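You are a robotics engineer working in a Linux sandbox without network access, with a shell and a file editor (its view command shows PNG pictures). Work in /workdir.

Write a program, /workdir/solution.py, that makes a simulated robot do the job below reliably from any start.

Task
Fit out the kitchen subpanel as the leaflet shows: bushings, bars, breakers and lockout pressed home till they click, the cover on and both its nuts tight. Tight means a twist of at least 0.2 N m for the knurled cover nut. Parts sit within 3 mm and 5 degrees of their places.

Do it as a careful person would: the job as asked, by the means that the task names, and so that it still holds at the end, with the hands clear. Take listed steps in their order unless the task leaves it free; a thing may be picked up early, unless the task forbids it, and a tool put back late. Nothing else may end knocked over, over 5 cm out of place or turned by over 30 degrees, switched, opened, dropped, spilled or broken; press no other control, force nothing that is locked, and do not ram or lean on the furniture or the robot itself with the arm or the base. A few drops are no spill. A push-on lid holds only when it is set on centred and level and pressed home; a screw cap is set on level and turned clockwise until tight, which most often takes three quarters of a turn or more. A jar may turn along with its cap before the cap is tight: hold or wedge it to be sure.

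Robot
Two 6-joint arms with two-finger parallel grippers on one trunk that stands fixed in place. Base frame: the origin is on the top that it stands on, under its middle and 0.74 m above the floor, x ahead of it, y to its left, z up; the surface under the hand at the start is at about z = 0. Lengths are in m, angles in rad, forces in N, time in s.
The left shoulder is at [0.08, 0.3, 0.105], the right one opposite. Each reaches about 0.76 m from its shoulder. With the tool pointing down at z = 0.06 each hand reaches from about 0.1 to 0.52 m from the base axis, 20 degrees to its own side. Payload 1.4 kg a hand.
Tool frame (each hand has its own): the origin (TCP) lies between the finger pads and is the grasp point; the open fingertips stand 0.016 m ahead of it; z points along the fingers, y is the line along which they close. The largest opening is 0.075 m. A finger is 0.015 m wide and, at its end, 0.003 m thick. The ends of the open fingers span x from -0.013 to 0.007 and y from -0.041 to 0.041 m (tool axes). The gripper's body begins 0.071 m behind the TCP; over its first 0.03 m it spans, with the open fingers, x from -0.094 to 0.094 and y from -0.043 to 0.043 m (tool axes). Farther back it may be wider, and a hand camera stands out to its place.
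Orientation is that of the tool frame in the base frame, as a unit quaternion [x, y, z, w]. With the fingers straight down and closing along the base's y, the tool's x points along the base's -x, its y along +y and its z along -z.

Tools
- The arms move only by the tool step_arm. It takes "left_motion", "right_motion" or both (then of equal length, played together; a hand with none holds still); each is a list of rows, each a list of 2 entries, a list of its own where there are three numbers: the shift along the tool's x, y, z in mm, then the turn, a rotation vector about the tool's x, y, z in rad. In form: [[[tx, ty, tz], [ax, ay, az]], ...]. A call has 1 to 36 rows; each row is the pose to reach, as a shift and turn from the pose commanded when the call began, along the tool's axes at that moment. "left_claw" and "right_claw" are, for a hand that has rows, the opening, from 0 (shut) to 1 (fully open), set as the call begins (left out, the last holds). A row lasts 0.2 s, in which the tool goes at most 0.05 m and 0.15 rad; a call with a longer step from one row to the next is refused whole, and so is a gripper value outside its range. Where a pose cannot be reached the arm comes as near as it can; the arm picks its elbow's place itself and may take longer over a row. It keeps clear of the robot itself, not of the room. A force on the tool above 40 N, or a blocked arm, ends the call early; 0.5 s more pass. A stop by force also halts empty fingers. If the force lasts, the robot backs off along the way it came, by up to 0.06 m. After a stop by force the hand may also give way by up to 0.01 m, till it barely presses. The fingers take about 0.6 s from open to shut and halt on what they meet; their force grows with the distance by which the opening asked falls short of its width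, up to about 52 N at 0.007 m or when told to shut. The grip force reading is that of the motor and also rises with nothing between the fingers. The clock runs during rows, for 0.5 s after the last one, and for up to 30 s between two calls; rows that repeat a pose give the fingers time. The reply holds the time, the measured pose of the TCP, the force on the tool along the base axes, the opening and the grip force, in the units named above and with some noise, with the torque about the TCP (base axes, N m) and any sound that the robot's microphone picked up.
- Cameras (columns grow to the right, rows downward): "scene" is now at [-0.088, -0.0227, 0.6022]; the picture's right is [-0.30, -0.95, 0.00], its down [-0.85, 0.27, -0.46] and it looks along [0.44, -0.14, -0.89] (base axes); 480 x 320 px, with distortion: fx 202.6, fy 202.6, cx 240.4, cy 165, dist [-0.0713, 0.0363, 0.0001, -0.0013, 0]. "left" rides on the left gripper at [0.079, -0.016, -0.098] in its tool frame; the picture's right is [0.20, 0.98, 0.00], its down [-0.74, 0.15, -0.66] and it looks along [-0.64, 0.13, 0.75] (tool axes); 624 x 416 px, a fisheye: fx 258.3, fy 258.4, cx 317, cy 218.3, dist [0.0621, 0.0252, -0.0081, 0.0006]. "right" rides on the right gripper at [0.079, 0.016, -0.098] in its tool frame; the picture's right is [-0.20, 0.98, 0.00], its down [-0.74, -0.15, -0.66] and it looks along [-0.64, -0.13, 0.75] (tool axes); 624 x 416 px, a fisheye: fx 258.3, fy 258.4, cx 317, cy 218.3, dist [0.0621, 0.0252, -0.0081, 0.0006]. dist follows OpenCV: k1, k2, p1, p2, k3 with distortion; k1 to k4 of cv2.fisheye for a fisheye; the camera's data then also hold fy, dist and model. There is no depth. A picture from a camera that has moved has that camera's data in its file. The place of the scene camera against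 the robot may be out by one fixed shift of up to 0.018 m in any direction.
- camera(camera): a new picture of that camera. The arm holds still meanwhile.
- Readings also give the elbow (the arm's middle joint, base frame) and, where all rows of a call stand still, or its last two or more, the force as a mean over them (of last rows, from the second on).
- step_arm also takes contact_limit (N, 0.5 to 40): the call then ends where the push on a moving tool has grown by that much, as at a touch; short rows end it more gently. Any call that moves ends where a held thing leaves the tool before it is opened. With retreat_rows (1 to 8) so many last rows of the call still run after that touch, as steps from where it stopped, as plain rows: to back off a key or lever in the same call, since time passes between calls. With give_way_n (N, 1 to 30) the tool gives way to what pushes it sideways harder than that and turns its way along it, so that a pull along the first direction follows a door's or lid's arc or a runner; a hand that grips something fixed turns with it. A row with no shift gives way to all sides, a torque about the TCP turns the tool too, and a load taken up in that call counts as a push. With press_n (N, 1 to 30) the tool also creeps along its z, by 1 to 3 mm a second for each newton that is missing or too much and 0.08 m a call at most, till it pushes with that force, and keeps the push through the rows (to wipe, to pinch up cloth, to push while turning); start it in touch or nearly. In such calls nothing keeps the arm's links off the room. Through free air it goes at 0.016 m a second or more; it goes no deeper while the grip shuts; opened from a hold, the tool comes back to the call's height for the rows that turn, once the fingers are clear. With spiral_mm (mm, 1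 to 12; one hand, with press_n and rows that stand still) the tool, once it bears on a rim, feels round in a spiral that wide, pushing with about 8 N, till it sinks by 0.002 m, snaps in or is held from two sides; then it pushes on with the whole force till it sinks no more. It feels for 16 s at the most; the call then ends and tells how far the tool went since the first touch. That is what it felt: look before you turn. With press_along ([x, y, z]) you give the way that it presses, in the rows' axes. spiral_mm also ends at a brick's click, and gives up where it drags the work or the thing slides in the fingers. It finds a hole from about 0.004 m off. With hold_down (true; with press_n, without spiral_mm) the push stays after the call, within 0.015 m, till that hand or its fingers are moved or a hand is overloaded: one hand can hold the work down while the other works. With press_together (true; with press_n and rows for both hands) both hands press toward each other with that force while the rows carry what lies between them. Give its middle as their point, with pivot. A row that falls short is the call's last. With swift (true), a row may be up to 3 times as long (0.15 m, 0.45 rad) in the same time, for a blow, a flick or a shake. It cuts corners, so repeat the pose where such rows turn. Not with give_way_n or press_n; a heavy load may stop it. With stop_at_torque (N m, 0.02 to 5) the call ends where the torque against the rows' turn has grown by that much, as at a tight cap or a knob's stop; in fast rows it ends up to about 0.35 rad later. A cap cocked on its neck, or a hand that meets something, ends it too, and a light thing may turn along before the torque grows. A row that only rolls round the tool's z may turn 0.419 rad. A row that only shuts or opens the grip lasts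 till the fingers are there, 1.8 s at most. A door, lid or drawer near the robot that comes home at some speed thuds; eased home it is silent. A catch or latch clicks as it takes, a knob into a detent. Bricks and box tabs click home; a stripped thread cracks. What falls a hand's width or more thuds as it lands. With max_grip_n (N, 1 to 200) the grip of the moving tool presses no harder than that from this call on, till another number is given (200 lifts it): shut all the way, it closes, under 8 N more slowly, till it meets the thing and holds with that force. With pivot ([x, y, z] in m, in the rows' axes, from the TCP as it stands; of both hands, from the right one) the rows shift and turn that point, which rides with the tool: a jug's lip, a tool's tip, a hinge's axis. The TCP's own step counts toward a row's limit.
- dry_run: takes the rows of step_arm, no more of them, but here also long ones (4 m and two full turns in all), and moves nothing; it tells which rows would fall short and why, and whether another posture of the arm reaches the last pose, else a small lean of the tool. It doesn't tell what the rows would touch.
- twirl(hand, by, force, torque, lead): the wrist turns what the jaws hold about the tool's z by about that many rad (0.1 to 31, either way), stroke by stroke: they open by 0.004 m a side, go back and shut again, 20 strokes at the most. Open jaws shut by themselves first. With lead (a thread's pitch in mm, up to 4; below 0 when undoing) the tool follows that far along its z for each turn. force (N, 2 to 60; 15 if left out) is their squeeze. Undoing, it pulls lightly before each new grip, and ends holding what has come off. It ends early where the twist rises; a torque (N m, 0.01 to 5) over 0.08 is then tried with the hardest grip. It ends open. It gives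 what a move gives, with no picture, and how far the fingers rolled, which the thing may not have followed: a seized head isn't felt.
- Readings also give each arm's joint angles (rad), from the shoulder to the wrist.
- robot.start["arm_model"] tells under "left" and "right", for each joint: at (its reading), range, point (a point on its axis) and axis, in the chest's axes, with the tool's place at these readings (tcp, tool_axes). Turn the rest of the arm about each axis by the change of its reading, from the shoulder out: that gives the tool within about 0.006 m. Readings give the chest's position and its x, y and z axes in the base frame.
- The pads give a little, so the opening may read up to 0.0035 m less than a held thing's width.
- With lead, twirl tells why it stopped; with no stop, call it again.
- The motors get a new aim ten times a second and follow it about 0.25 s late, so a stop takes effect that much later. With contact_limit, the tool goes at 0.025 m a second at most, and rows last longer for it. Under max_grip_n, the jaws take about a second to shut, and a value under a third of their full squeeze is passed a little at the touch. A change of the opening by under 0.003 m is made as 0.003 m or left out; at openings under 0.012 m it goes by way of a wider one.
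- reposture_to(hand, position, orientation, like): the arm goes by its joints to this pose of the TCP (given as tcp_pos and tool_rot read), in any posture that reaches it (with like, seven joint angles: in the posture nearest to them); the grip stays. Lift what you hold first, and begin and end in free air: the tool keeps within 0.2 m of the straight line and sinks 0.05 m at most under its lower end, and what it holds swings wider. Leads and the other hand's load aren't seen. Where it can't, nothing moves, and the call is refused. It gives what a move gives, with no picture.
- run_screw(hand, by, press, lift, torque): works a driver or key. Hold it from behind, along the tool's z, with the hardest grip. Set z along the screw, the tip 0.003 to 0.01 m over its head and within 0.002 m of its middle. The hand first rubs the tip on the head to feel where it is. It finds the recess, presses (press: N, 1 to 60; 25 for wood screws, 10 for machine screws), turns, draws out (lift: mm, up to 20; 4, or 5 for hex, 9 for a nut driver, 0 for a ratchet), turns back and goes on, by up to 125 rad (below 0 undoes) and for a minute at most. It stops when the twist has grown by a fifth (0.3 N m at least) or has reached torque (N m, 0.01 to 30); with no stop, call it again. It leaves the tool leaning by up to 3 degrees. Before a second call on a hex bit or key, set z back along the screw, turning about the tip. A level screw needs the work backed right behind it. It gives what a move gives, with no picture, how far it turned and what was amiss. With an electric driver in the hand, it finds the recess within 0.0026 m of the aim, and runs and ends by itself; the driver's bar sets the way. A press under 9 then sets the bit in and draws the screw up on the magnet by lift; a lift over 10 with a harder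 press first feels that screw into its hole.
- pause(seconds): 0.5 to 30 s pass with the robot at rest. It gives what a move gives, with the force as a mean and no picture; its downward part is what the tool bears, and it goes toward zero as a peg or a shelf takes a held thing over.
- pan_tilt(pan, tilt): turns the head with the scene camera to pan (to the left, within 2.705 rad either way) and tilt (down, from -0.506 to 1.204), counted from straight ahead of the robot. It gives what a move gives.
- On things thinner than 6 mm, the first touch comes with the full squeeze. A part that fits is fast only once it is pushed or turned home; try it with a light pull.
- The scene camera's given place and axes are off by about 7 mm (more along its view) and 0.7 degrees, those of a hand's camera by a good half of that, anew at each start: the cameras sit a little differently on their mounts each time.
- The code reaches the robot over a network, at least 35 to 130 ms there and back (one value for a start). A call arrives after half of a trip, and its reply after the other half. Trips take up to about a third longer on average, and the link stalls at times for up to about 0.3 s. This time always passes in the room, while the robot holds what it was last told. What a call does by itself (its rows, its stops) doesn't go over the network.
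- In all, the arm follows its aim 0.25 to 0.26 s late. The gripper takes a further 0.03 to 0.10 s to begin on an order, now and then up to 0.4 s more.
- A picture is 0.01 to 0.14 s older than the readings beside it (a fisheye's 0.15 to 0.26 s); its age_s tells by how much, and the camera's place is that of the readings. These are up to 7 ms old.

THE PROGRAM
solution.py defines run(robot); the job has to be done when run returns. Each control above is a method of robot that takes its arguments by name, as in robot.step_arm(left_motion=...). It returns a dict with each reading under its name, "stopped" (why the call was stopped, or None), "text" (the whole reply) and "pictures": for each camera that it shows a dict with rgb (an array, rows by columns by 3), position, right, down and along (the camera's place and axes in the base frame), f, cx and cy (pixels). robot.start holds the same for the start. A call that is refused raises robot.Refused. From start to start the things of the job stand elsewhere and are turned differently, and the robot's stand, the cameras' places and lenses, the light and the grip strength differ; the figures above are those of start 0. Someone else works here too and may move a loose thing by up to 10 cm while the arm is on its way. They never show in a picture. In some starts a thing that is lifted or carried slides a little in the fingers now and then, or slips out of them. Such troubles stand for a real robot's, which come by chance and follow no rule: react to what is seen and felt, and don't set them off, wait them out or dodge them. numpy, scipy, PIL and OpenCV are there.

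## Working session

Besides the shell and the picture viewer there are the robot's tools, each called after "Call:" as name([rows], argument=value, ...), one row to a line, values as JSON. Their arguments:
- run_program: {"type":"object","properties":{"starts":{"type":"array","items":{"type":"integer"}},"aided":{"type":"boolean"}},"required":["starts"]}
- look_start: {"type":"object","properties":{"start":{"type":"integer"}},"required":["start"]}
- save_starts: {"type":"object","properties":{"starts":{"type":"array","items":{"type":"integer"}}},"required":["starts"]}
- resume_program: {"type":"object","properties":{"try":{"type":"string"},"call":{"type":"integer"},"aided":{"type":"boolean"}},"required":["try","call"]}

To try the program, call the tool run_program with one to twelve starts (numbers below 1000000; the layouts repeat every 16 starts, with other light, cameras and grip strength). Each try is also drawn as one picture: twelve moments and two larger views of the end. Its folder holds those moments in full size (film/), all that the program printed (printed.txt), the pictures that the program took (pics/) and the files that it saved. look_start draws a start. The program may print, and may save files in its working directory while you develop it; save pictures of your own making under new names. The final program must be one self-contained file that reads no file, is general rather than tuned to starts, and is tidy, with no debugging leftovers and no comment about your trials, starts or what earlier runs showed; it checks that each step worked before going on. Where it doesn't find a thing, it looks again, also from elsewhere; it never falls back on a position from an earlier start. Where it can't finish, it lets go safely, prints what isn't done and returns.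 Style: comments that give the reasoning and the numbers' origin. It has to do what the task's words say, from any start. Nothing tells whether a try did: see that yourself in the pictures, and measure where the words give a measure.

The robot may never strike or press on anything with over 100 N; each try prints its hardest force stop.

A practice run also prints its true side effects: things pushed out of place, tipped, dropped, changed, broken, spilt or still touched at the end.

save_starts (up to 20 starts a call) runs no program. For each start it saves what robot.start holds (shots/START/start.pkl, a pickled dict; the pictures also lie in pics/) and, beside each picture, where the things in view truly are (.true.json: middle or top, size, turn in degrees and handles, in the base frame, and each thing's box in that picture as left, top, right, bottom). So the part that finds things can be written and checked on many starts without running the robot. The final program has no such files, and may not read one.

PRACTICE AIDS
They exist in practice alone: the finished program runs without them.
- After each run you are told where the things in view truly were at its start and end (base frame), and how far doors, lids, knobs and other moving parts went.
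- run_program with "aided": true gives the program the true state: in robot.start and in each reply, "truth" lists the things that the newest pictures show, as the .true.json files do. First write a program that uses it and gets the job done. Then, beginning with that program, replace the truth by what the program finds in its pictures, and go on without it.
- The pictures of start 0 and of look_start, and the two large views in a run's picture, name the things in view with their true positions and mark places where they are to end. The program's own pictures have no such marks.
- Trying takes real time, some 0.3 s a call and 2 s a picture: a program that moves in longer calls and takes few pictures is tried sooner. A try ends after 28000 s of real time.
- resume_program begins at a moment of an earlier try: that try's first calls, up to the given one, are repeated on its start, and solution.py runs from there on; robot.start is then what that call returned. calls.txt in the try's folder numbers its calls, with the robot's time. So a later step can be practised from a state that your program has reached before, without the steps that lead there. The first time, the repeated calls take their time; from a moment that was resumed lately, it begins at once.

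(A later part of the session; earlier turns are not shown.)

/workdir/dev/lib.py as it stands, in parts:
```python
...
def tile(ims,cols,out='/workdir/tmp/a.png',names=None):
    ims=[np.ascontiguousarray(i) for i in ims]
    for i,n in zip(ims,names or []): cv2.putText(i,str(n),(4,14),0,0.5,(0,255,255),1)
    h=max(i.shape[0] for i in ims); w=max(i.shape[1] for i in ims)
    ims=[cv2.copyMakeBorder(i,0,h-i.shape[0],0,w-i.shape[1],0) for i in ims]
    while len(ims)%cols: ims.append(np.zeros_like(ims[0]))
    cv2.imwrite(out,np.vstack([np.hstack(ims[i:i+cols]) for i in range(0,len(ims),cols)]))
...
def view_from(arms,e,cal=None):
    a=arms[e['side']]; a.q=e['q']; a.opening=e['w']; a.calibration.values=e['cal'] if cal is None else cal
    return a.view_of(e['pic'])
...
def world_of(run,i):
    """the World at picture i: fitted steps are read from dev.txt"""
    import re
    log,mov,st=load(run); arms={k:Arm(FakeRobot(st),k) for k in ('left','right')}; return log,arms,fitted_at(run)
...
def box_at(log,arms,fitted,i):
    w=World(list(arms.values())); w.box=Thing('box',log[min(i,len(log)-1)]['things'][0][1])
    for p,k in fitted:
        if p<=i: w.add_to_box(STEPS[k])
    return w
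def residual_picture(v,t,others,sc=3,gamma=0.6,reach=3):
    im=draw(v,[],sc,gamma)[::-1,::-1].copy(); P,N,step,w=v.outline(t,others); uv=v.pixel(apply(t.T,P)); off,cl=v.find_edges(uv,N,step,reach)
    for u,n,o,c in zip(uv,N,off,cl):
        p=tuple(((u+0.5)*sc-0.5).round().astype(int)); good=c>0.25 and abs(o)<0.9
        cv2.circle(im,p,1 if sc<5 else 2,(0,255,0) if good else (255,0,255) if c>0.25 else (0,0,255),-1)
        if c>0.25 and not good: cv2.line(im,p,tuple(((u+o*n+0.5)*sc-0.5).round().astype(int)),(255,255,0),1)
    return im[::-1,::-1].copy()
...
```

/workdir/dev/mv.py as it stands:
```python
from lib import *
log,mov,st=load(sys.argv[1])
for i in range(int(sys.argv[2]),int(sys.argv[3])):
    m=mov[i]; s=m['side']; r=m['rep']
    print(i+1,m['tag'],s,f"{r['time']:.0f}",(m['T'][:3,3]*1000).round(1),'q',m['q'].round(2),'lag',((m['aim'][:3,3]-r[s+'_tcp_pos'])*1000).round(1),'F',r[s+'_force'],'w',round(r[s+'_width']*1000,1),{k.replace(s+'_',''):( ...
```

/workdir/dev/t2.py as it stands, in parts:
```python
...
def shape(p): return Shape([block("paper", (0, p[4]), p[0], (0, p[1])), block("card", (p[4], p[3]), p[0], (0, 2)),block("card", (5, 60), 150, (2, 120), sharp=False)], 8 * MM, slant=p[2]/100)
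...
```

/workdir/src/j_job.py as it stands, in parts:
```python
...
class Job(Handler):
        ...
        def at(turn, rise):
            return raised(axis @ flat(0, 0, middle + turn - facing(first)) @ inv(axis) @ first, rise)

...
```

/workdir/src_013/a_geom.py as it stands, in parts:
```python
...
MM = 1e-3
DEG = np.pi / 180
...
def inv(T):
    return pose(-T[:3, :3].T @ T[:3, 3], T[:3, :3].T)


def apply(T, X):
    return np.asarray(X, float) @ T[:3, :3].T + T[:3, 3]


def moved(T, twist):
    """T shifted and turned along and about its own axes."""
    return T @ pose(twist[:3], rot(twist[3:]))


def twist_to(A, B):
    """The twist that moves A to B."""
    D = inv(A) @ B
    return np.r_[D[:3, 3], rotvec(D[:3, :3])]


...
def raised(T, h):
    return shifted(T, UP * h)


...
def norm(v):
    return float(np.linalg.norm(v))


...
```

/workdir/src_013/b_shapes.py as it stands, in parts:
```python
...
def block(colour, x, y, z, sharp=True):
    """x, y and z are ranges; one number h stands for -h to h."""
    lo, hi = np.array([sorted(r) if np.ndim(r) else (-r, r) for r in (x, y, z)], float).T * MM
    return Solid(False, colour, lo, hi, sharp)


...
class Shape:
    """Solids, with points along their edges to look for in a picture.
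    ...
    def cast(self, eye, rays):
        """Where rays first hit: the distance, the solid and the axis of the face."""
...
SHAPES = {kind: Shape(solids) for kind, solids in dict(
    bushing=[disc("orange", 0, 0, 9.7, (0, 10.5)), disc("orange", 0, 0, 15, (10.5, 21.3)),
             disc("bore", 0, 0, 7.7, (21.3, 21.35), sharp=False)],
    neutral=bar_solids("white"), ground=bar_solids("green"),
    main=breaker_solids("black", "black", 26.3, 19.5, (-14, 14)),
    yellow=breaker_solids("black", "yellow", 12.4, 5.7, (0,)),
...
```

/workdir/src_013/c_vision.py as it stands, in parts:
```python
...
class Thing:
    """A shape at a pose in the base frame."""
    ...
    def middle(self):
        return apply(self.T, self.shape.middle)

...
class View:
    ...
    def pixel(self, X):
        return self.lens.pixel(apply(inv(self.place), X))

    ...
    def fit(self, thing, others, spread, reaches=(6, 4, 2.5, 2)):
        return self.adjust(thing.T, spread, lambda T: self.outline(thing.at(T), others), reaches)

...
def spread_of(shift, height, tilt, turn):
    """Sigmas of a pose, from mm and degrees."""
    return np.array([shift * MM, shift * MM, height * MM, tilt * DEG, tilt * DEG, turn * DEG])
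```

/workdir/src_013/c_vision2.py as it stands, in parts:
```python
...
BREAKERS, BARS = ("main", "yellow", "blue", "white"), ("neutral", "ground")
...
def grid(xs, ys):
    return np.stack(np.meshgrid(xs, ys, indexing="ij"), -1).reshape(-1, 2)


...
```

View /workdir/tmp/a.png

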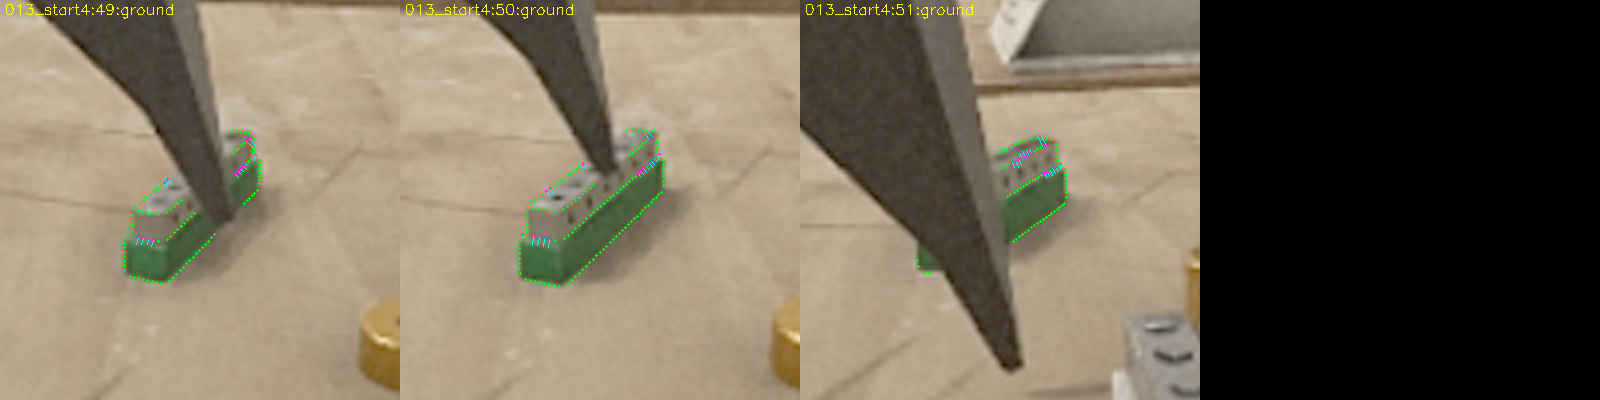

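```bash
cd /workdir/dev; cat > t33.py <<'E'
from lib import *
# bar fits with z fixed, from several starts along y: run:idx:kind[:held]
ims=[];names=[]
for a in sys.argv[1:]:
    run,i,kind,*h=a.split(':'); i=int(i)
    log,arms,fitted=world_of(run,i); e=log[i]; v=view_from(arms,e); w=box_at(log,arms,fitted,i)
    things=[Thing(k,T) for k,T in e['things'][1:]]
    if h: t=Thing(kind,e['T']@e['held'][1]); t.T=raised(t.T,-0.0022)
    else:
        t=min([t for t in things if t.kind==kind],key=lambda t:norm(t.middle-v.place[:3,3]))
    o=[w.box]+[x for x in things if x is not t]
    res=[]
    for y in (-12,-8,-4,0,4,8,12):
        sp=spread_of(2,1,0.5,1) if h else spread_of(5,3,1,5)
        f=v.fit(t.at(moved(t.T,np.array([0,y*MM,0,0,0,0]))),o,sp,(4,3,2,2)); res.append(f)
    print(a,' | '.join(f'{f.share:.2f} {twist_to(t.T,f.T)[1]*1000:.1f} {twist_to(t.T,f.T)[2]*1000:.1f}' for f in res))
    for f in (res[3],max(res,key=lambda f:f.share)):
        t2=t.at(f.T); im=residual_picture(v,t2,o,3); c=v.pixel(t2.middle[None])[0]; c=(np.array([624,416])-c)*3
        x,y=int(np.clip(c[0]-200,0,624*3-400)),int(np.clip(c[1]-200,0,416*3-460)); ims.append(im[y:y+460,x:x+400]); names.append(a)
tile(ims,4,names=names)
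E
python t33.py 013_start4:51:neutral 013_start4:52:neutral:h 013_start4:53:neutral:h 013_start4:54:neutral:h;  grep -E "hold " ../runs/013_start{5,14}/dev.txt ../runs/010*/dev.txt -B1 | grep -A1 "10.4 " | grep hold | cut -c1-120
```

```text
013_start4:51:neutral 0.49 -13.6 0.1 | 0.52 -7.7 0.8 | 0.54 -2.0 -1.4 | 0.57 2.2 -0.8 | 0.46 1.8 0.8 | 0.53 12.9 -0.6 | 0.51 12.0 -0.0
013_start4:52:neutral:h 0.53 -8.7 -0.5 | 0.58 -7.0 -1.3 | 0.67 -6.2 0.7 | 0.59 -1.8 -0.7 | 0.50 4.8 -0.2 | 0.63 9.5 1.3 | 0.64 10.7 0.5
013_start4:53:neutral:h 0.58 -12.2 0.4 | 0.65 -7.1 -0.7 | 0.79 -5.6 0.0 | 0.50 1.7 0.1 | 0.50 3.7 -0.0 | 0.50 6.6 -0.3 | 0.48 11.7 -0.3
013_start4:54:neutral:h 0.56 -11.9 0.3 | 0.53 -7.5 -0.6 | 0.73 -5.5 0.0 | 0.68 -2.6 -0.8 | 0.59 3.6 0.3 | 0.59 6.6 -0.2 | 0.56 11.3 0.1
../runs/013_start5/dev.txt:[296s p43 m144]     hold 0.62 80 [ 0.  -0.6  0.3  0.3 -0.7  0. ]
../runs/013_start5/dev.txt:[364s p49 m171]     hold 0.5 69 [ 0.1  0.2  0.3 -0.1 -0.   0.1]
../runs/013_start5/dev.txt:[410s p53 m190]     hold 0.67 80 [-0.4 -0.3  0.1  0.3  0.1  0.2]
../runs/013_start14/dev.txt:[350s p65 m155]     hold 0.76 99 [ 0.1 -0.1  0.6  0.1 -0.4 -0.1]
../runs/013_start14/dev.txt:[410s p71 m186]     hold 0.8 82 [-0.7  0.2  0.5 -0.  -0.4  0.4]
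../runs/013_start14/dev.txt:[454s p75 m205]     hold 0.55 78 [-1.6 -0.3 -0.1  0.3  0.1  0.1]
../runs/010_start10/dev.txt:[261s p42 m100]     hold 0.0 3 [ 0.6 -0.2  1.1  1.9 -0.  -0.1]
../runs/010_start7/dev.txt:[290s p54 m117]     hold 0.66 97 [ 1.2  0.5  0.1  0.1 -0.1  0.1]
../runs/010_start9/dev.txt:[325s p62 m134]     hold 0.85 68 [-0.4 -0.1  0.4  0.9 -0.   0.2]
../runs/010_start9/dev.txt:[378s p70 m157]     hold 0.53 83 [-0.6  0.6  0.1 -0.  -0.1  0.3]
```

View /workdir/tmp/a.png

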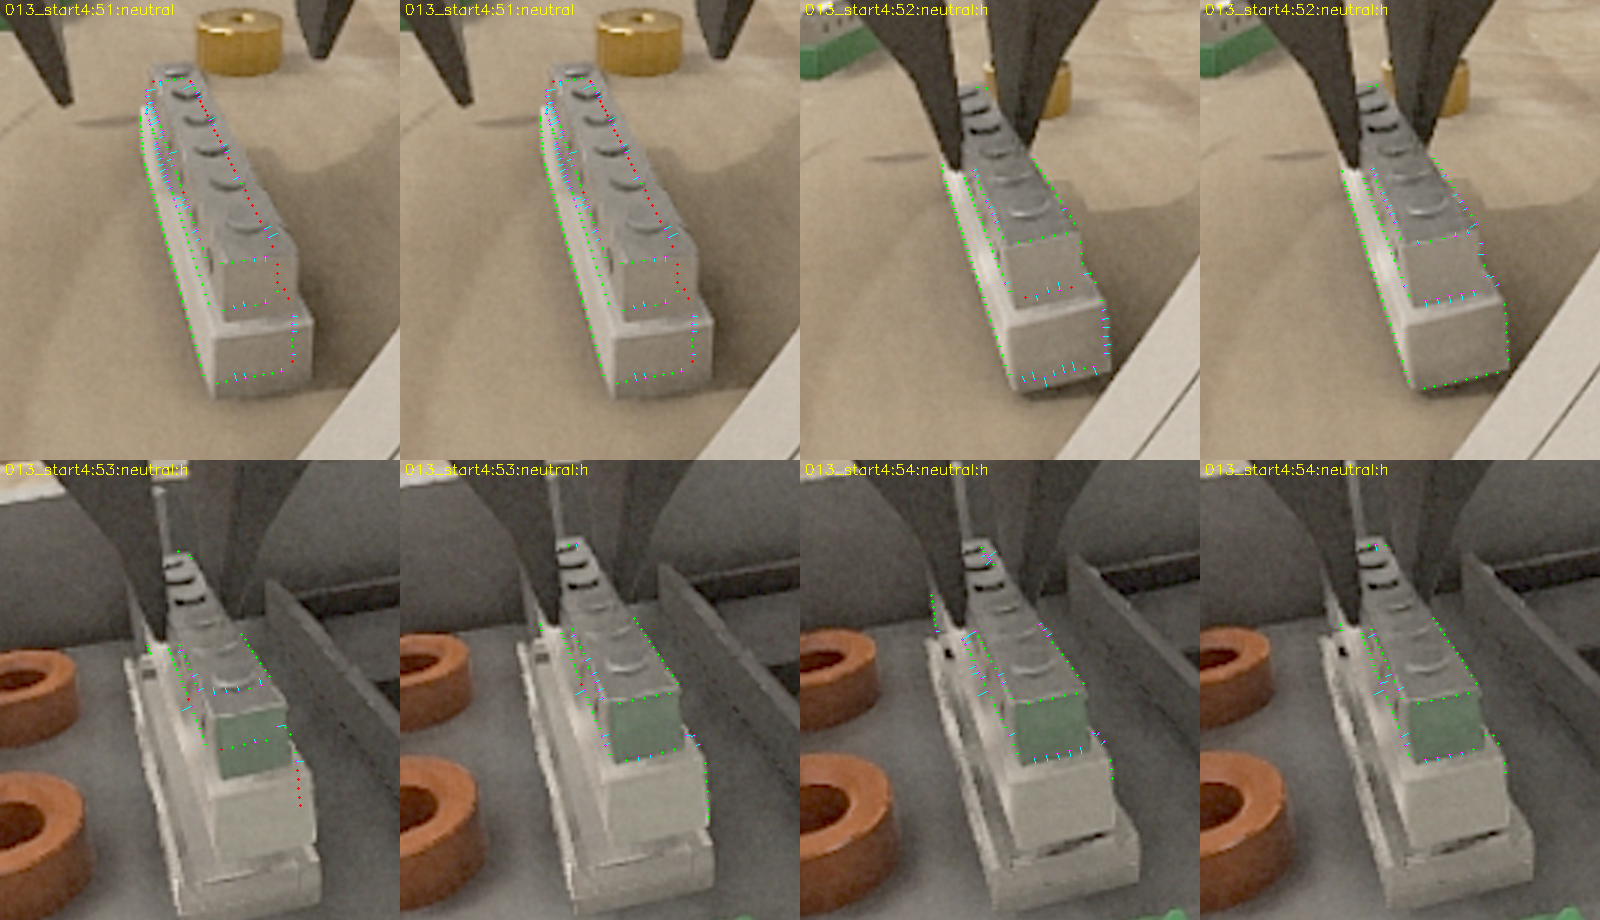

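```bash
cd /workdir/dev; cat > t34.py <<'E'
from lib import *
import warnings; warnings.simplefilter('ignore')
if len(sys.argv)>1 and sys.argv[1]=='new':
    for k,c in(('neutral','white'),('ground','green')): SHAPES[k]=Shape([block(c,7,40,(0,12.2)),block('mirror',5.2,37.8,(12.2,21.6))])
for run in ('010_start7','010_start9','010_start10','013_start4','013_start5','013_start14'):
    log,arms,fitted=world_of(run,0)
    for i,e in enumerate(log):
        if not e['held'] or e['held'][0] not in BARS or e['name'] not in('pick','align','set down'): continue
        kind=e['held'][0]; v=view_from(arms,e); w=box_at(log,arms,fitted,i)
        things=[Thing(k,T) for k,T in e['things'][1:]]
        t=Thing(kind,e['T']@e['held'][1]); t.T=raised(t.T,-0.0018 if run[2]=='3' else 0)
        box=w.box
        if e['name']=='align':
            f=v.fit(w.box,[t],spread_of(6,6,1.5,1.5),(8,5,3,2,2)); box=w.box.at(f.T)
        o=[box]+things; res=[]
        for y in (-9,-6,-3,0,3,6,9):
            f=v.fit(t.at(moved(t.T,np.array([0,y*MM,0,0,0,0]))),o,np.array([0.7,2,0.7,0.5*DEG/MM,0.5*DEG/MM,0.7*DEG/MM])*MM,(4,3,2,2)); res.append((f.share,twist_to(t.T,f.T)[1]*1000,twist_to(t.T,f.T)[2]*1000,f.count))
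        res.sort(reverse=True); b=res[0]; far=[r for r in res if abs(r[1]-b[1])>2.5]
        print(run,i,kind,e['name'][:5],e['side'][0],f'best {b[0]:.2f} y{b[1]:5.1f} z{b[2]:5.1f} n{b[3]}',f'next {far[0][0]:.2f} y{far[0][1]:5.1f}' if far else '')
E
python t34.py > ../tmp/o1.txt & python t34.py new > ../tmp/o2.txt; wait; paste ../tmp/o1.txt <(cut -d' ' -f6- ../tmp/o2.txt) | cut -c1-170
```

```text
010_start7 53 ground pick l best 0.75 y  1.5 z  0.1 n93 next 0.52 y -5.7	best 0.86 y  1.2 z -0.4 n92 next 0.53 y -5.7
010_start7 54 ground set d l best 0.82 y  0.0 z -0.2 n92 next 0.56 y -2.9	l best 0.86 y -0.0 z -0.2 n93 next 0.59 y -6.4
010_start9 61 neutral pick r best 0.74 y  0.2 z  0.0 n84 next 0.68 y  4.2	best 0.80 y  0.2 z  0.0 n84 next 0.62 y  4.4
010_start9 62 neutral align r best 0.59 y -0.4 z  0.1 n49 next 0.58 y  3.3	best 0.62 y  3.5 z  0.0 n45 next 0.59 y -0.2
010_start9 69 ground pick l best 0.78 y  0.9 z -0.1 n79 next 0.39 y -8.6	best 0.75 y  1.0 z -0.1 n79 next 0.37 y -3.0
010_start9 70 ground set d l best 0.72 y  1.2 z -0.4 n80 next 0.36 y -2.9	l best 0.72 y  1.3 z -0.3 n79 next 0.33 y  6.3
010_start10 41 neutral pick r best 0.81 y -0.9 z  0.1 n53 next 0.70 y -4.3	best 0.78 y -0.9 z -0.1 n60 next 0.58 y  1.7
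010_start10 42 neutral align r best 0.81 y  7.2 z  0.2 n39 next 0.72 y  2.1	best 0.76 y  7.2 z  0.2 n51 next 0.62 y  2.1
010_start10 43 neutral align r best 0.67 y -1.2 z  0.0 n26 next 0.39 y -6.2	best 0.55 y -1.2 z  0.0 n40 next 0.41 y  2.2
010_start10 46 neutral set d r best 0.67 y -1.2 z -0.0 n60 next 0.44 y -4.9	r best 0.63 y -1.4 z -0.1 n57 next 0.42 y -4.9
013_start4 52 neutral pick r best 0.73 y -6.7 z  0.7 n105 next 0.63 y  9.8	best 0.77 y -5.1 z -0.2 n107 next 0.63 y -7.9
013_start4 53 neutral align r best 0.84 y -6.9 z  0.2 n65 next 0.55 y  1.5	best 0.89 y -5.1 z -0.1 n64 next 0.62 y  2.1
013_start4 54 neutral align r best 0.89 y -6.8 z  0.2 n62 next 0.69 y  0.4	best 0.87 y -5.8 z  0.3 n62 next 0.70 y 10.5
013_start4 84 ground pick l best 0.77 y  1.2 z -0.2 n73 next 0.36 y -7.2	best 0.77 y  1.3 z -0.4 n73 next 0.40 y -7.2
013_start4 85 ground set d l best 0.88 y  0.7 z  0.7 n74 next 0.52 y -7.3	l best 0.87 y  0.7 z  0.7 n74 next 0.49 y -7.3
013_start4 88 ground pick r best 0.68 y -2.5 z -0.1 n81 next 0.59 y -6.6	best 0.66 y -2.6 z -0.1 n79 next 0.62 y -6.7
013_start4 89 ground align r best 0.84 y -0.7 z  0.3 n42 next 0.59 y  5.2	best 0.85 y -0.9 z  0.2 n46 next 0.66 y  5.0
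013_start5 42 neutral pick r best 0.72 y -0.7 z -0.4 n75 next 0.63 y -3.8	best 0.79 y -0.9 z -0.6 n78 next 0.66 y -4.0
013_start5 43 neutral align r best 0.70 y -9.1 z  0.0 n36 next 0.64 y -0.3	best 0.66 y -9.3 z -0.0 n42 next 0.64 y -0.5
013_start5 48 ground pick l best 0.73 y  2.0 z -0.1 n68 next 0.49 y -3.7	best 0.71 y  2.1 z -0.1 n67 next 0.48 y -3.7
013_start5 49 ground set d l best 0.63 y  2.0 z -0.2 n68 next 0.42 y -2.8	l best 0.65 y  2.1 z -0.2 n68 next 0.40 y -2.7
013_start5 52 ground pick r best 0.76 y -4.8 z -0.3 n77 next 0.75 y -1.2	best 0.74 y -1.1 z  0.5 n80 next 0.73 y -5.0
013_start5 53 ground align r best 0.78 y  4.8 z -0.7 n47 next 0.76 y -0.6	best 0.78 y -0.8 z -0.2 n51 next 0.75 y -4.1
013_start14 64 neutral pick r best 0.76 y  1.2 z  0.3 n101 next 0.64 y  4.6	best 0.74 y  1.2 z  0.3 n102 next 0.67 y  4.4
013_start14 65 neutral align r best 0.86 y -0.1 z  0.6 n54 next 0.65 y  9.5	best 0.84 y  1.6 z  0.2 n55 next 0.63 y  9.6
013_start14 66 neutral align r best 0.80 y  1.2 z  0.1 n58 next 0.69 y  9.3	best 0.85 y  2.7 z -0.3 n57 next 0.66 y  9.8
013_start14 70 ground pick l best 0.87 y -1.4 z -0.1 n82 next 0.46 y -7.3	best 0.87 y -1.5 z -0.0 n82 next 0.46 y -7.2
013_start14 71 ground set d l best 0.80 y -1.1 z -0.3 n79 next 0.38 y  2.4	l best 0.82 y -1.1 z -0.4 n78 next 0.38 y  2.4
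013_start14 74 ground pick r best 0.70 y  2.5 z -0.2 n80 next 0.63 y  6.3	best 0.74 y  2.6 z -0.2 n81 next 0.69 y  6.5
013_start14 75 ground align r best 0.86 y  2.3 z  0.1 n50 next 0.69 y  6.0	best 0.87 y  2.5 z -0.0 n50 next 0.68 y  6.2
```

```bash
cd /workdir/dev; cat > t35.py <<'E'
from lib import *
import warnings; warnings.simplefilter('ignore')
for k,c in(('neutral','white'),('ground','green')): SHAPES[k]=Shape([block(c,7,40,(0,12.3)),block('mirror',5.2,37.8,(12.3,21.6))])
SIG=float(sys.argv[1]); CAP=float(sys.argv[2])
def mottle(v,shape,poses):
    uv=np.vstack([v.pixel(apply(T,shape.points)) for T in poses]); lo,hi=np.clip([uv.min(0)-6,uv.max(0)+6],0,v.lens.size).astype(int)
    win=np.s_[lo[1]:hi[1],lo[0]:hi[0]]; img=np.sqrt(v.rgb[win]+12); free=v.free[win]>0
    rays=v.rays(grid(np.arange(lo[1],hi[1]),np.arange(lo[0],hi[0]))[:,::-1]); out=[]
    for T in poses:
        d,solid,face=shape.cast(apply(inv(T),v.place[:3,3]),rays@T[:3,:3]); lab=np.where(np.isfinite(d),3*solid+face,-1).reshape(free.shape); tot=0
        for l in np.unique(lab[free]):
            m=(lab==l)&free; b=cv2.GaussianBlur(np.dstack([img,np.ones_like(img[...,0])])*m[...,None].astype(np.float32),(0,0),SIG)[m]
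            tot+=np.minimum(((img[m]-b[:,:3]/b[:,3:])**2).sum(1),CAP**2).sum()
        out.append(tot)
    return np.array(out)
ys=np.arange(-12,12.1,0.75)
for run in ('010_start7','010_start9','010_start10','013_start4','013_start5','013_start14'):
    log,arms,fitted=world_of(run,0)
    for i,e in enumerate(log):
        if not e['held'] or e['held'][0] not in BARS or e['name'] not in('pick','align','set down'): continue
        kind=e['held'][0]; v=view_from(arms,e)
        t=Thing(kind,e['T']@e['held'][1]); t.T=raised(t.T,-0.0018 if run[2]=='3' else 0); t0=time.time()
        c=mottle(v,t.shape,[moved(t.T,np.array([0,y*MM,0,0,0,0])) for y in ys]); k=c.argmin(); far=np.abs(ys-ys[k])>2.6; j=np.where(far,c,np.inf).argmin()
        print(run,i,kind,e['name'][:5],e['side'][0],f'y{ys[k]:5.1f} next y{ys[j]:5.1f} {(c[j]-c[k])/(np.median(c)-c[k]):.2f}')
print(time.time()-t0)
E
python t35.py 4 1.5 > ../tmp/o1.txt & python t35.py 7 2.5 > ../tmp/o2.txt; wait; paste ../tmp/o1.txt <(sed 's/.* [lr] y/y/' ../tmp/o2.txt) | cut -c1-170
```

```text
010_start7 53 ground pick l y  1.5 next y -6.0 0.74	y  1.5 next y  9.8 0.41
010_start7 54 ground set d l y  0.0 next y  6.0 0.30	y  0.0 next y  6.0 0.35
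010_start9 61 neutral pick r y  0.0 next y -6.0 0.21	y -6.0 next y -9.0 0.04
010_start9 62 neutral align r y -9.8 next y -6.8 0.11	y -9.8 next y -6.8 0.03
010_start9 69 ground pick l y  0.8 next y  6.8 0.37	y  0.8 next y  4.5 0.70
010_start9 70 ground set d l y  0.8 next y -3.0 0.10	y  0.8 next y -3.0 0.00
010_start10 41 neutral pick r y  2.2 next y -0.8 0.10	y  2.2 next y -0.8 0.22
010_start10 42 neutral align r y  8.2 next y 11.2 0.62	y  8.2 next y 11.2 0.55
010_start10 43 neutral align r y  3.0 next y  6.0 0.38	y  3.0 next y  6.0 0.29
010_start10 46 neutral set d r y -0.8 next y  2.2 0.75	y -0.8 next y  2.2 0.67
013_start4 52 neutral pick r y -6.8 next y -9.8 0.27	y -6.8 next y -9.8 0.24
013_start4 53 neutral align r y -6.0 next y -9.0 0.19	y -6.0 next y -9.0 0.13
013_start4 54 neutral align r y -6.0 next y -9.0 0.40	y -6.0 next y -9.0 0.26
013_start4 84 ground pick l y  0.8 next y  3.8 0.42	y  0.8 next y  3.8 0.59
013_start4 85 ground set d l y  0.8 next y -7.5 0.44	y  0.8 next y -2.2 0.44
013_start4 88 ground pick r y -2.2 next y -9.0 0.49	y -2.2 next y  7.5 0.72
013_start4 89 ground align r y  9.8 next y -0.8 0.11	y 10.5 next y -0.8 0.45
013_start5 42 neutral pick r y -0.8 next y  2.2 0.12	y  2.2 next y -0.8 0.03
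013_start5 43 neutral align r y -0.8 next y  6.8 0.15	y  6.8 next y -0.8 0.52
013_start5 48 ground pick l y  2.2 next y  6.0 0.49	y  2.2 next y  6.0 0.66
013_start5 49 ground set d l y  2.2 next y -1.5 0.63	y  2.2 next y -0.8 0.59
013_start5 52 ground pick r y -1.5 next y -6.8 0.63	y -0.8 next y  7.5 0.77
013_start5 53 ground align r y  9.0 next y -0.8 0.06	y  9.0 next y 12.0 0.23
013_start14 64 neutral pick r y  0.0 next y  3.0 0.58	y  0.0 next y  3.0 0.48
013_start14 65 neutral align r y  1.5 next y-12.0 0.67	y  1.5 next y-12.0 0.25
013_start14 66 neutral align r y  1.5 next y -1.5 0.77	y  1.5 next y-12.0 0.65
013_start14 70 ground pick l y -1.5 next y -6.8 0.33	y -0.8 next y  4.5 0.70
013_start14 71 ground set d l y -0.8 next y  2.2 0.45	y -0.8 next y  2.2 0.35
013_start14 74 ground pick r y  2.2 next y  8.2 0.69	y  2.2 next y -6.8 0.68
013_start14 75 ground align r y-11.2 next y  2.2 0.41	y-11.2 next y  2.2 0.55
0.13764476776123047	0.18234586715698242
```

```bash
cd /workdir; for r in 013_start4 013_start5 013_start14; do echo "# $r"; awk '/=====/{k=$6} /lowered/{s=$0; sub(/.*lowered/,"",s); printf "%s%s\n",k,s} /spiral/{print "   SPIRAL " substr($0,index($0,"spiral"),200)}' runs/$r/dev.txt | cut -c1-230; done
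```

```text
# 013_start4
bushing [ 0.3  1.9  4.3  0.5 -0.3  0.1] [-0.6 -1.2  4.7]
bushing [-0.3  0.8  3.6  0.4 -0.2  0. ] [0.1 0.5 5.7]
bushing [-0.4  0.8  4.1  0.2  0.3  0.2] [-0.5  0.2  6.5]
bushing [-1.   0.7  3.  -0.   0.4  0.2] [3.5 1.4 9. ]
neutral [-0.5  0.6  4.6  0.2  0.2 -0.2] [-0.2  0.2  4. ]
ground [-0.1  0.9  4.8  0.3 -0.2 -0. ] [0.1 1.1 5.4]
main [ 0.6  0.4 -0.7  0.1 -0.4  0.1] [-2.8 -1.5 -0.2]
yellow [-0.2 -0.4  2.2  0.1 -0.2  0. ] [0.4 0.9 5.8]
blue [-0.1 -0.2  1.5  0.  -0.2 -0.1] [-0.1 -0.3  4.8]
white [-0.6  0.1  1.8  0.1 -0.2  0.1] [1.6 1.6 4.9]
yellow [-0.4  0.1  2.6  0.  -0.2 -0.1] [2.8 0.1 6.6]
yellow [-1.1 -0.6  3.2 -0.  -0.   0. ] [1.9 0.1 5. ]
blue [-0.2  0.3  2.2 -0.1 -0.1  0.1] [ 2.9 -0.2  5.7]
cover [-0.6 -0.8 -0.3  0.1  0.  -0.1] [1.6 0.2 5.3]
# 013_start5
bushing [-0.4  0.7  2.   0.3  0.1 -0.1] [0.5 0.2 5.3]
bushing [-0.6  1.3  2.1  0.1 -0.2  0.3] [ 1.1 -1.8  6.2]
bushing [-0.7 -0.1  2.5  0.4  0.3 -0.3] [0.5 0.5 4.1]
bushing [-1.4  0.3  2.9 -0.2 -0.   0.1] [1.6 0.8 7.3]
neutral [0.1 1.2 7.8 0.3 0.2 0.1] [1.4 0.7 5.4]
   SPIRAL spiral
neutral [-0.3  2.9  6.8  2.  -0.4 -0.4] [-1.8 -1.   0.8]
ground [-0.2  1.4  5.1  0.5  0.5 -0.2] [-0.5  1.   5.5]
main [ 0.8 -0.1 -0.5  0.2 -0.6 -0.1] [4.8 1.7 5.4]
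yellow [-0.1  0.2  2.  -0.1  0.   0.1] [2.7 1.3 7.8]
blue [-1.2  0.6  1.8  0.1  0.1  0. ] [ 3.9 -0.1  8.6]
white [ 0.3  0.4  2.3  0.2 -0.2  0.1] [-1.7 -0.8  7.7]
yellow [-0.3 -0.5  1.7  0.3  0.  -0.2] [-0.2 -0.4  4.4]
yellow [ 0.  -0.8  1.  -0.1 -0.2 -0.1] [-1.3 -0.2  5. ]
blue [-0.6 -0.6  1.6 -0.1 -0.1  0. ] [ 2.9 -0.1  6.6]
cover [-0.9  0.3  2.1 -0.1 -0.  -0.1] [ 0.2  0.7 -2.7]
nut [-1.4 -0.6  6.6  0.7  0.2  0.2] [1.  1.7 8.6]
nut [ 0.5 -0.6  5.   0.3 -0.  -0.1] [ 5.1  1.1 10.5]
lockout [ 0.8  0.  12.9 -0.  -0.6 -0. ] [-0.6  0.7  7.9]
   SPIRAL spiral
lockout [ 0.8 -2.6  4.4  1.   0.7 -0.4] [-1.1 -0.4  1.5]
# 013_start14
bushing [ 0.3  0.8  3.2  0.3  0.3 -0.3] [-1.6 -1.1  4.4]
bushing [-0.1  1.   2.9  0.1 -0.1 -0. ] [ 1.2 -0.8  7.4]
neutral [-0.5  0.2  3.2  0.5  0.2  0.3] [-1.  -0.7  9.5]
ground [-0.  -1.8  3.  -0.4  0.  -0.1] [0.5 0.9 6.9]
main [ 0.1  0.6 -0.4  0.1 -0.3  0.2] [1.  0.6 1.4]
yellow [-0.2 -0.   2.   0.  -0.3 -0. ] [4.  1.1 5.3]
blue [-0.4 -0.8  1.4  0.1 -0.2 -0.2] [ 4.   1.6 11.2]
white [-0.6  0.1  2.7  0.2  0.1 -0. ] [3.  1.3 4.9]
yellow [-0.5  0.2  1.7  0.3 -0.3 -0.2] [4.7 0.9 7.5]
yellow [-0.1  0.3  1.8  0.1 -0.4  0. ] [3.2 0.3 6.1]
blue [-0.6 -1.   2.  -0.2  0.1 -0.1] [1.6 0.4 5.9]
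cover [-0.2  0.3 -0.  -0.1 -0.2  0. ] [1.  0.  0.7]
nut [ 0.1 -0.4 14.  -0.2  0.5 -0.1] [2.2 1.4 9.5]
   SPIRAL spiral
nut [ 0.  -0.6 14.6  2.4  0.1  0.5] [-0.5 -1.   0.1]
nut [ 0.4 -0.1 14.7 -0.1 -0.1 -0.1] [1.3 0.3 7.7]
   SPIRAL spiral
nut [-2.4 -1.9 15.1  2.1 -1.5 -0.8] [-0.6 -0.4  1. ]
nut [ 0.5 -0.2 14.9  0.1  0.1  0. ] [-3.5 -3.4  0.9]
   SPIRAL spiral
nut [ 2.   2.2  8.9 -0.3  1.5  0.8] [-1.9 -1.5 -1. ]
nut [ 0.7 -1.2  7.5 -0.3 -0.2 -0.1] [2.8 0.4 4. ]
lockout [-0.  -0.6  2.3 -0.4  0.   0.1] [ 1.   1.5 10.1]
```

```bash
cd /workdir/dev; python mv.py 013_start4 143 157 | cut -c1-200; python mv.py 013_start5 539 548 | cut -c1-200; grep -h gripped ../runs/013*/dev.txt | awk '{print $7,$8,$9,$10}' | tr -d '[]' | awk '{printf "%s,%s,%s ",$1,$2,$3}'
```

```text
144 pick right 337 [559.4 -37.7  43.6] q [ 0.41  0.58 -0.49  0.34  0.47  1.11] lag [1.3 0.1 0.5] F [9.9, 3.9, 0.5] w 26.1 {'motion': 2} 
145 pick right 338 [561.4 -37.3  43.4] q [ 0.41  0.56 -0.45  0.33  0.46  1.11] lag [-1.2 -0.6 -3.7] F [-8.2, -3.1, -1.9] w 26.1 {'motion': 1} 
146 pick right 339 [559.9 -38.9  38.4] q [ 0.41  0.55 -0.45  0.31  0.46  1.12] lag [-1.7  0.5 -2.7] F [-10.0, -2.8, -1.7] w 26.1 {'motion': 2} 
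147 pick right 340 [558.5 -39.8  24. ] q [ 0.41  0.55 -0.5   0.36  0.46  1.11] lag [-0.2  1.4 -0.4] F [2.5, 0.9, -0.5] w 26.1 {'motion': 3} 
148 pick right 341 [557.7 -39.   18.8] q [ 0.41  0.56 -0.53  0.38  0.47  1.12] lag [ 0.6  0.6 -2.3] F [7.2, 2.6, 5.6] w 26.1 {'motion': 3} 
149 pick right 343 [558.3 -38.9  18.7] q [ 0.41  0.55 -0.53  0.38  0.47  1.12] lag [ 0.   0.5 -2.2] F [5.8, 1.7, 4.8] w 26.1 {'motion': 8, 'press_n': 2} 
150 pick right 345 [557.6 -48.8  26.3] q [ 0.39  0.59 -0.56  0.38  0.47  1.13] lag [-1.4 -0.1  3. ] F [0.1, 0.6, -2.8] w 26.1 {'motion': 4} 
151 pick right 346 [554.6 -49.1  34.4] q [ 0.39  0.61 -0.58  0.37  0.47  1.13] lag [ 0.9  0.3 -0.6] F [8.1, 3.7, -0.2] w 26.1 {'motion': 2} 
152 pick right 347 [556.8 -48.4  34.7] q [ 0.39  0.59 -0.53  0.34  0.48  1.15] lag [-0.5 -0.5 -5. ] F [-1.8, -0.1, 1.7] w 26.1 {'motion': 2} 
153 pick right 347 [555.4 -48.7  29.8] q [ 0.39  0.59 -0.55  0.35  0.48  1.14] lag [ 0.9 -0.4 -2.3] F [4.5, 2.4, 1.4] w 26.1 {'motion': 1} 
154 pick right 348 [556.3 -48.2  28.5] q [ 0.39  0.59 -0.57  0.37  0.48  1.14] lag [ 1.1 -0.8  0.7] F [-5.0, -1.9, -2.1] w 26.1 {'motion': 1} 
155 pick right 350 [558.  -47.7  31.9] q [ 0.39  0.59 -0.55  0.37  0.48  1.14] lag [-0.6 -1.3 -2.8] F [-6.1, -1.6, -1.2] w 8.6 {'motion': 5, 'max_grip_n': 200, 'claw': 0.0} 
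156 pick right 352 [555.8 -48.7 102.9] q [ 0.39  0.67 -0.43  0.24  0.48  1.14] lag [ 1.3 -0.2  0.8] F [8.2, 2.9, 1.7] w 8.6 {'motion': 6} 
157 align right 358 [ 292.6 -153.6   65.3] q [ 0.38  1.68 -1.95  0.55  0.53  1.19] lag [-0.   2.4 -2.9] F [0.1, 0.3, 1.1] w 8.6 {'motion': 26} 
540 pick left 1090 [625.8  42.8  23.7] q [-0.45  0.43 -0.35  0.59  0.1   0.1 ] lag [-0.9  1.  -2.9] F [-5.1, 2.3, -0.3] w 40.6 {'motion': 1} 
541 pick left 1092 [624.4  42.9  16.5] q [-0.45  0.44 -0.39  0.62  0.11  0.1 ] lag [0.5 0.9 4.3] F [-1.7, 0.9, 3.0] w 40.6 {'motion': 8, 'press_n': 2} 
542 pick left 1093 [623.9  42.7  17.4] q [-0.45  0.46 -0.43  0.65  0.11  0.1 ] lag [-1.7  1.4  2.6] F [6.4, -3.7, 1.3] w 40.6 {'motion': 2} 
543 pick left 1094 [619.9  43.6  20.8] q [-0.45  0.48 -0.46  0.65  0.11  0.1 ] lag [1.5 0.9 1.3] F [8.2, -4.4, 0.7] w 40.6 {'motion': 2} 
544 pick left 1096 [621.3  46.   17.9] q [-0.45  0.43 -0.37  0.58  0.12  0.1 ] lag [ 0.4 -0.8 -4.8] F [-0.2, -0.4, 0.6] w 40.6 {'motion': 2} 
545 pick left 1097 [620.5  44.9  15.4] q [-0.45  0.46 -0.43  0.63  0.13  0.1 ] lag [ 2.6 -1.9 -0.7] F [-9.2, 5.3, 4.3] w 40.6 {'motion': 2} 
546 pick left 1098 [625.3  43.1  16.6] q [-0.45  0.43 -0.37  0.6   0.12  0.1 ] lag [-0.1 -1.4  1.9] F [-1.0, 0.8, 2.6] w 40.6 {'motion': 1} 
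547 pick left 1099 [626.8  42.9  16.6] q [-0.45  0.44 -0.4   0.64  0.13  0.1 ] lag [-1.6  0.3  0.1] F [2.8, -1.0, 1.5] w 23.4 {'motion': 5, 'max_grip_n': 200, 'claw': 0.0} 
548 pick left 1101 [626.3  42.1  84.2] q [-0.45  0.58 -0.44  0.64  0.13  0.1 ] lag [ 1.  -0.   6.2] F [11.1, -5.7, 1.0] w 23.4 {'motion': 6} 
0.7,0.8,0.3 0.3,-0.6,-0.1 -0.2,-0.4,0.2 0.1,-0.2,-1.1 -0.,0.7,0.7 -0.2,0.6,0.4 -0.1,-0.9,-1. 0.6,0.3,-0.5 -0.7,-1.,1.9 -0.6,-0.,2.3 0.8,-0.,2.3 -1.,0.1,2.2 -0.9,-0.8,1.5 -0.7,-0.4,2.3 0.3,0.1,1.2 -0.2,0.7,-0.1 0.2,0.1,1.2 -0.2,-0.8,0.1 -0.4,-0.1,-0.2 1.,0.8,1.6 0.4,0.5,0.9 -0.4,-0.4,0.3 0.1,0.8,-0.2 0.8,-0.2,0.6 0.6,0.3,0.6 1.2,0.9,0. can't,be,gripped 0.3,-0.2,0.9 -1.1,0.4,-1.9 0.5,0.9,0.1 -0.6,-0.9,-0.4 1.2,0.2,-1.4 -0.3,0.8,2.7 -1.1,-0.2,1.8 0.8,-0.1,2.9 -0.1,0.,2.5 0.4,0.5,2.7 -0.9,0.1,2.4 0.3,0.2,-1.1 -0.,0.,0. 1.7,-0.9,-0.5 -0.1,-0.1,0.2 0.9,0.4,0.3 -0.1,-0.4,0.8 2.2,0.2,2.3 -0.3,0.5,-0.3 -0.3,-0.1,-0.4 0.5,0.8,-0.6 -0.3,-0.1,2.3 -0.6,0.2,2.2 -0.,0.8,2.1 -0.2,-0.,2.5 -0.4,0.7,2.9 -0.3,0.2,2.5 -0.7,-0.5,-0.1 -0.6,-0.9,0.9 -0.3,-0.4,0.2 3.7,-0.4,-3.5 0.6,0.6,0.8 0.2,-0.1,1.1 
```

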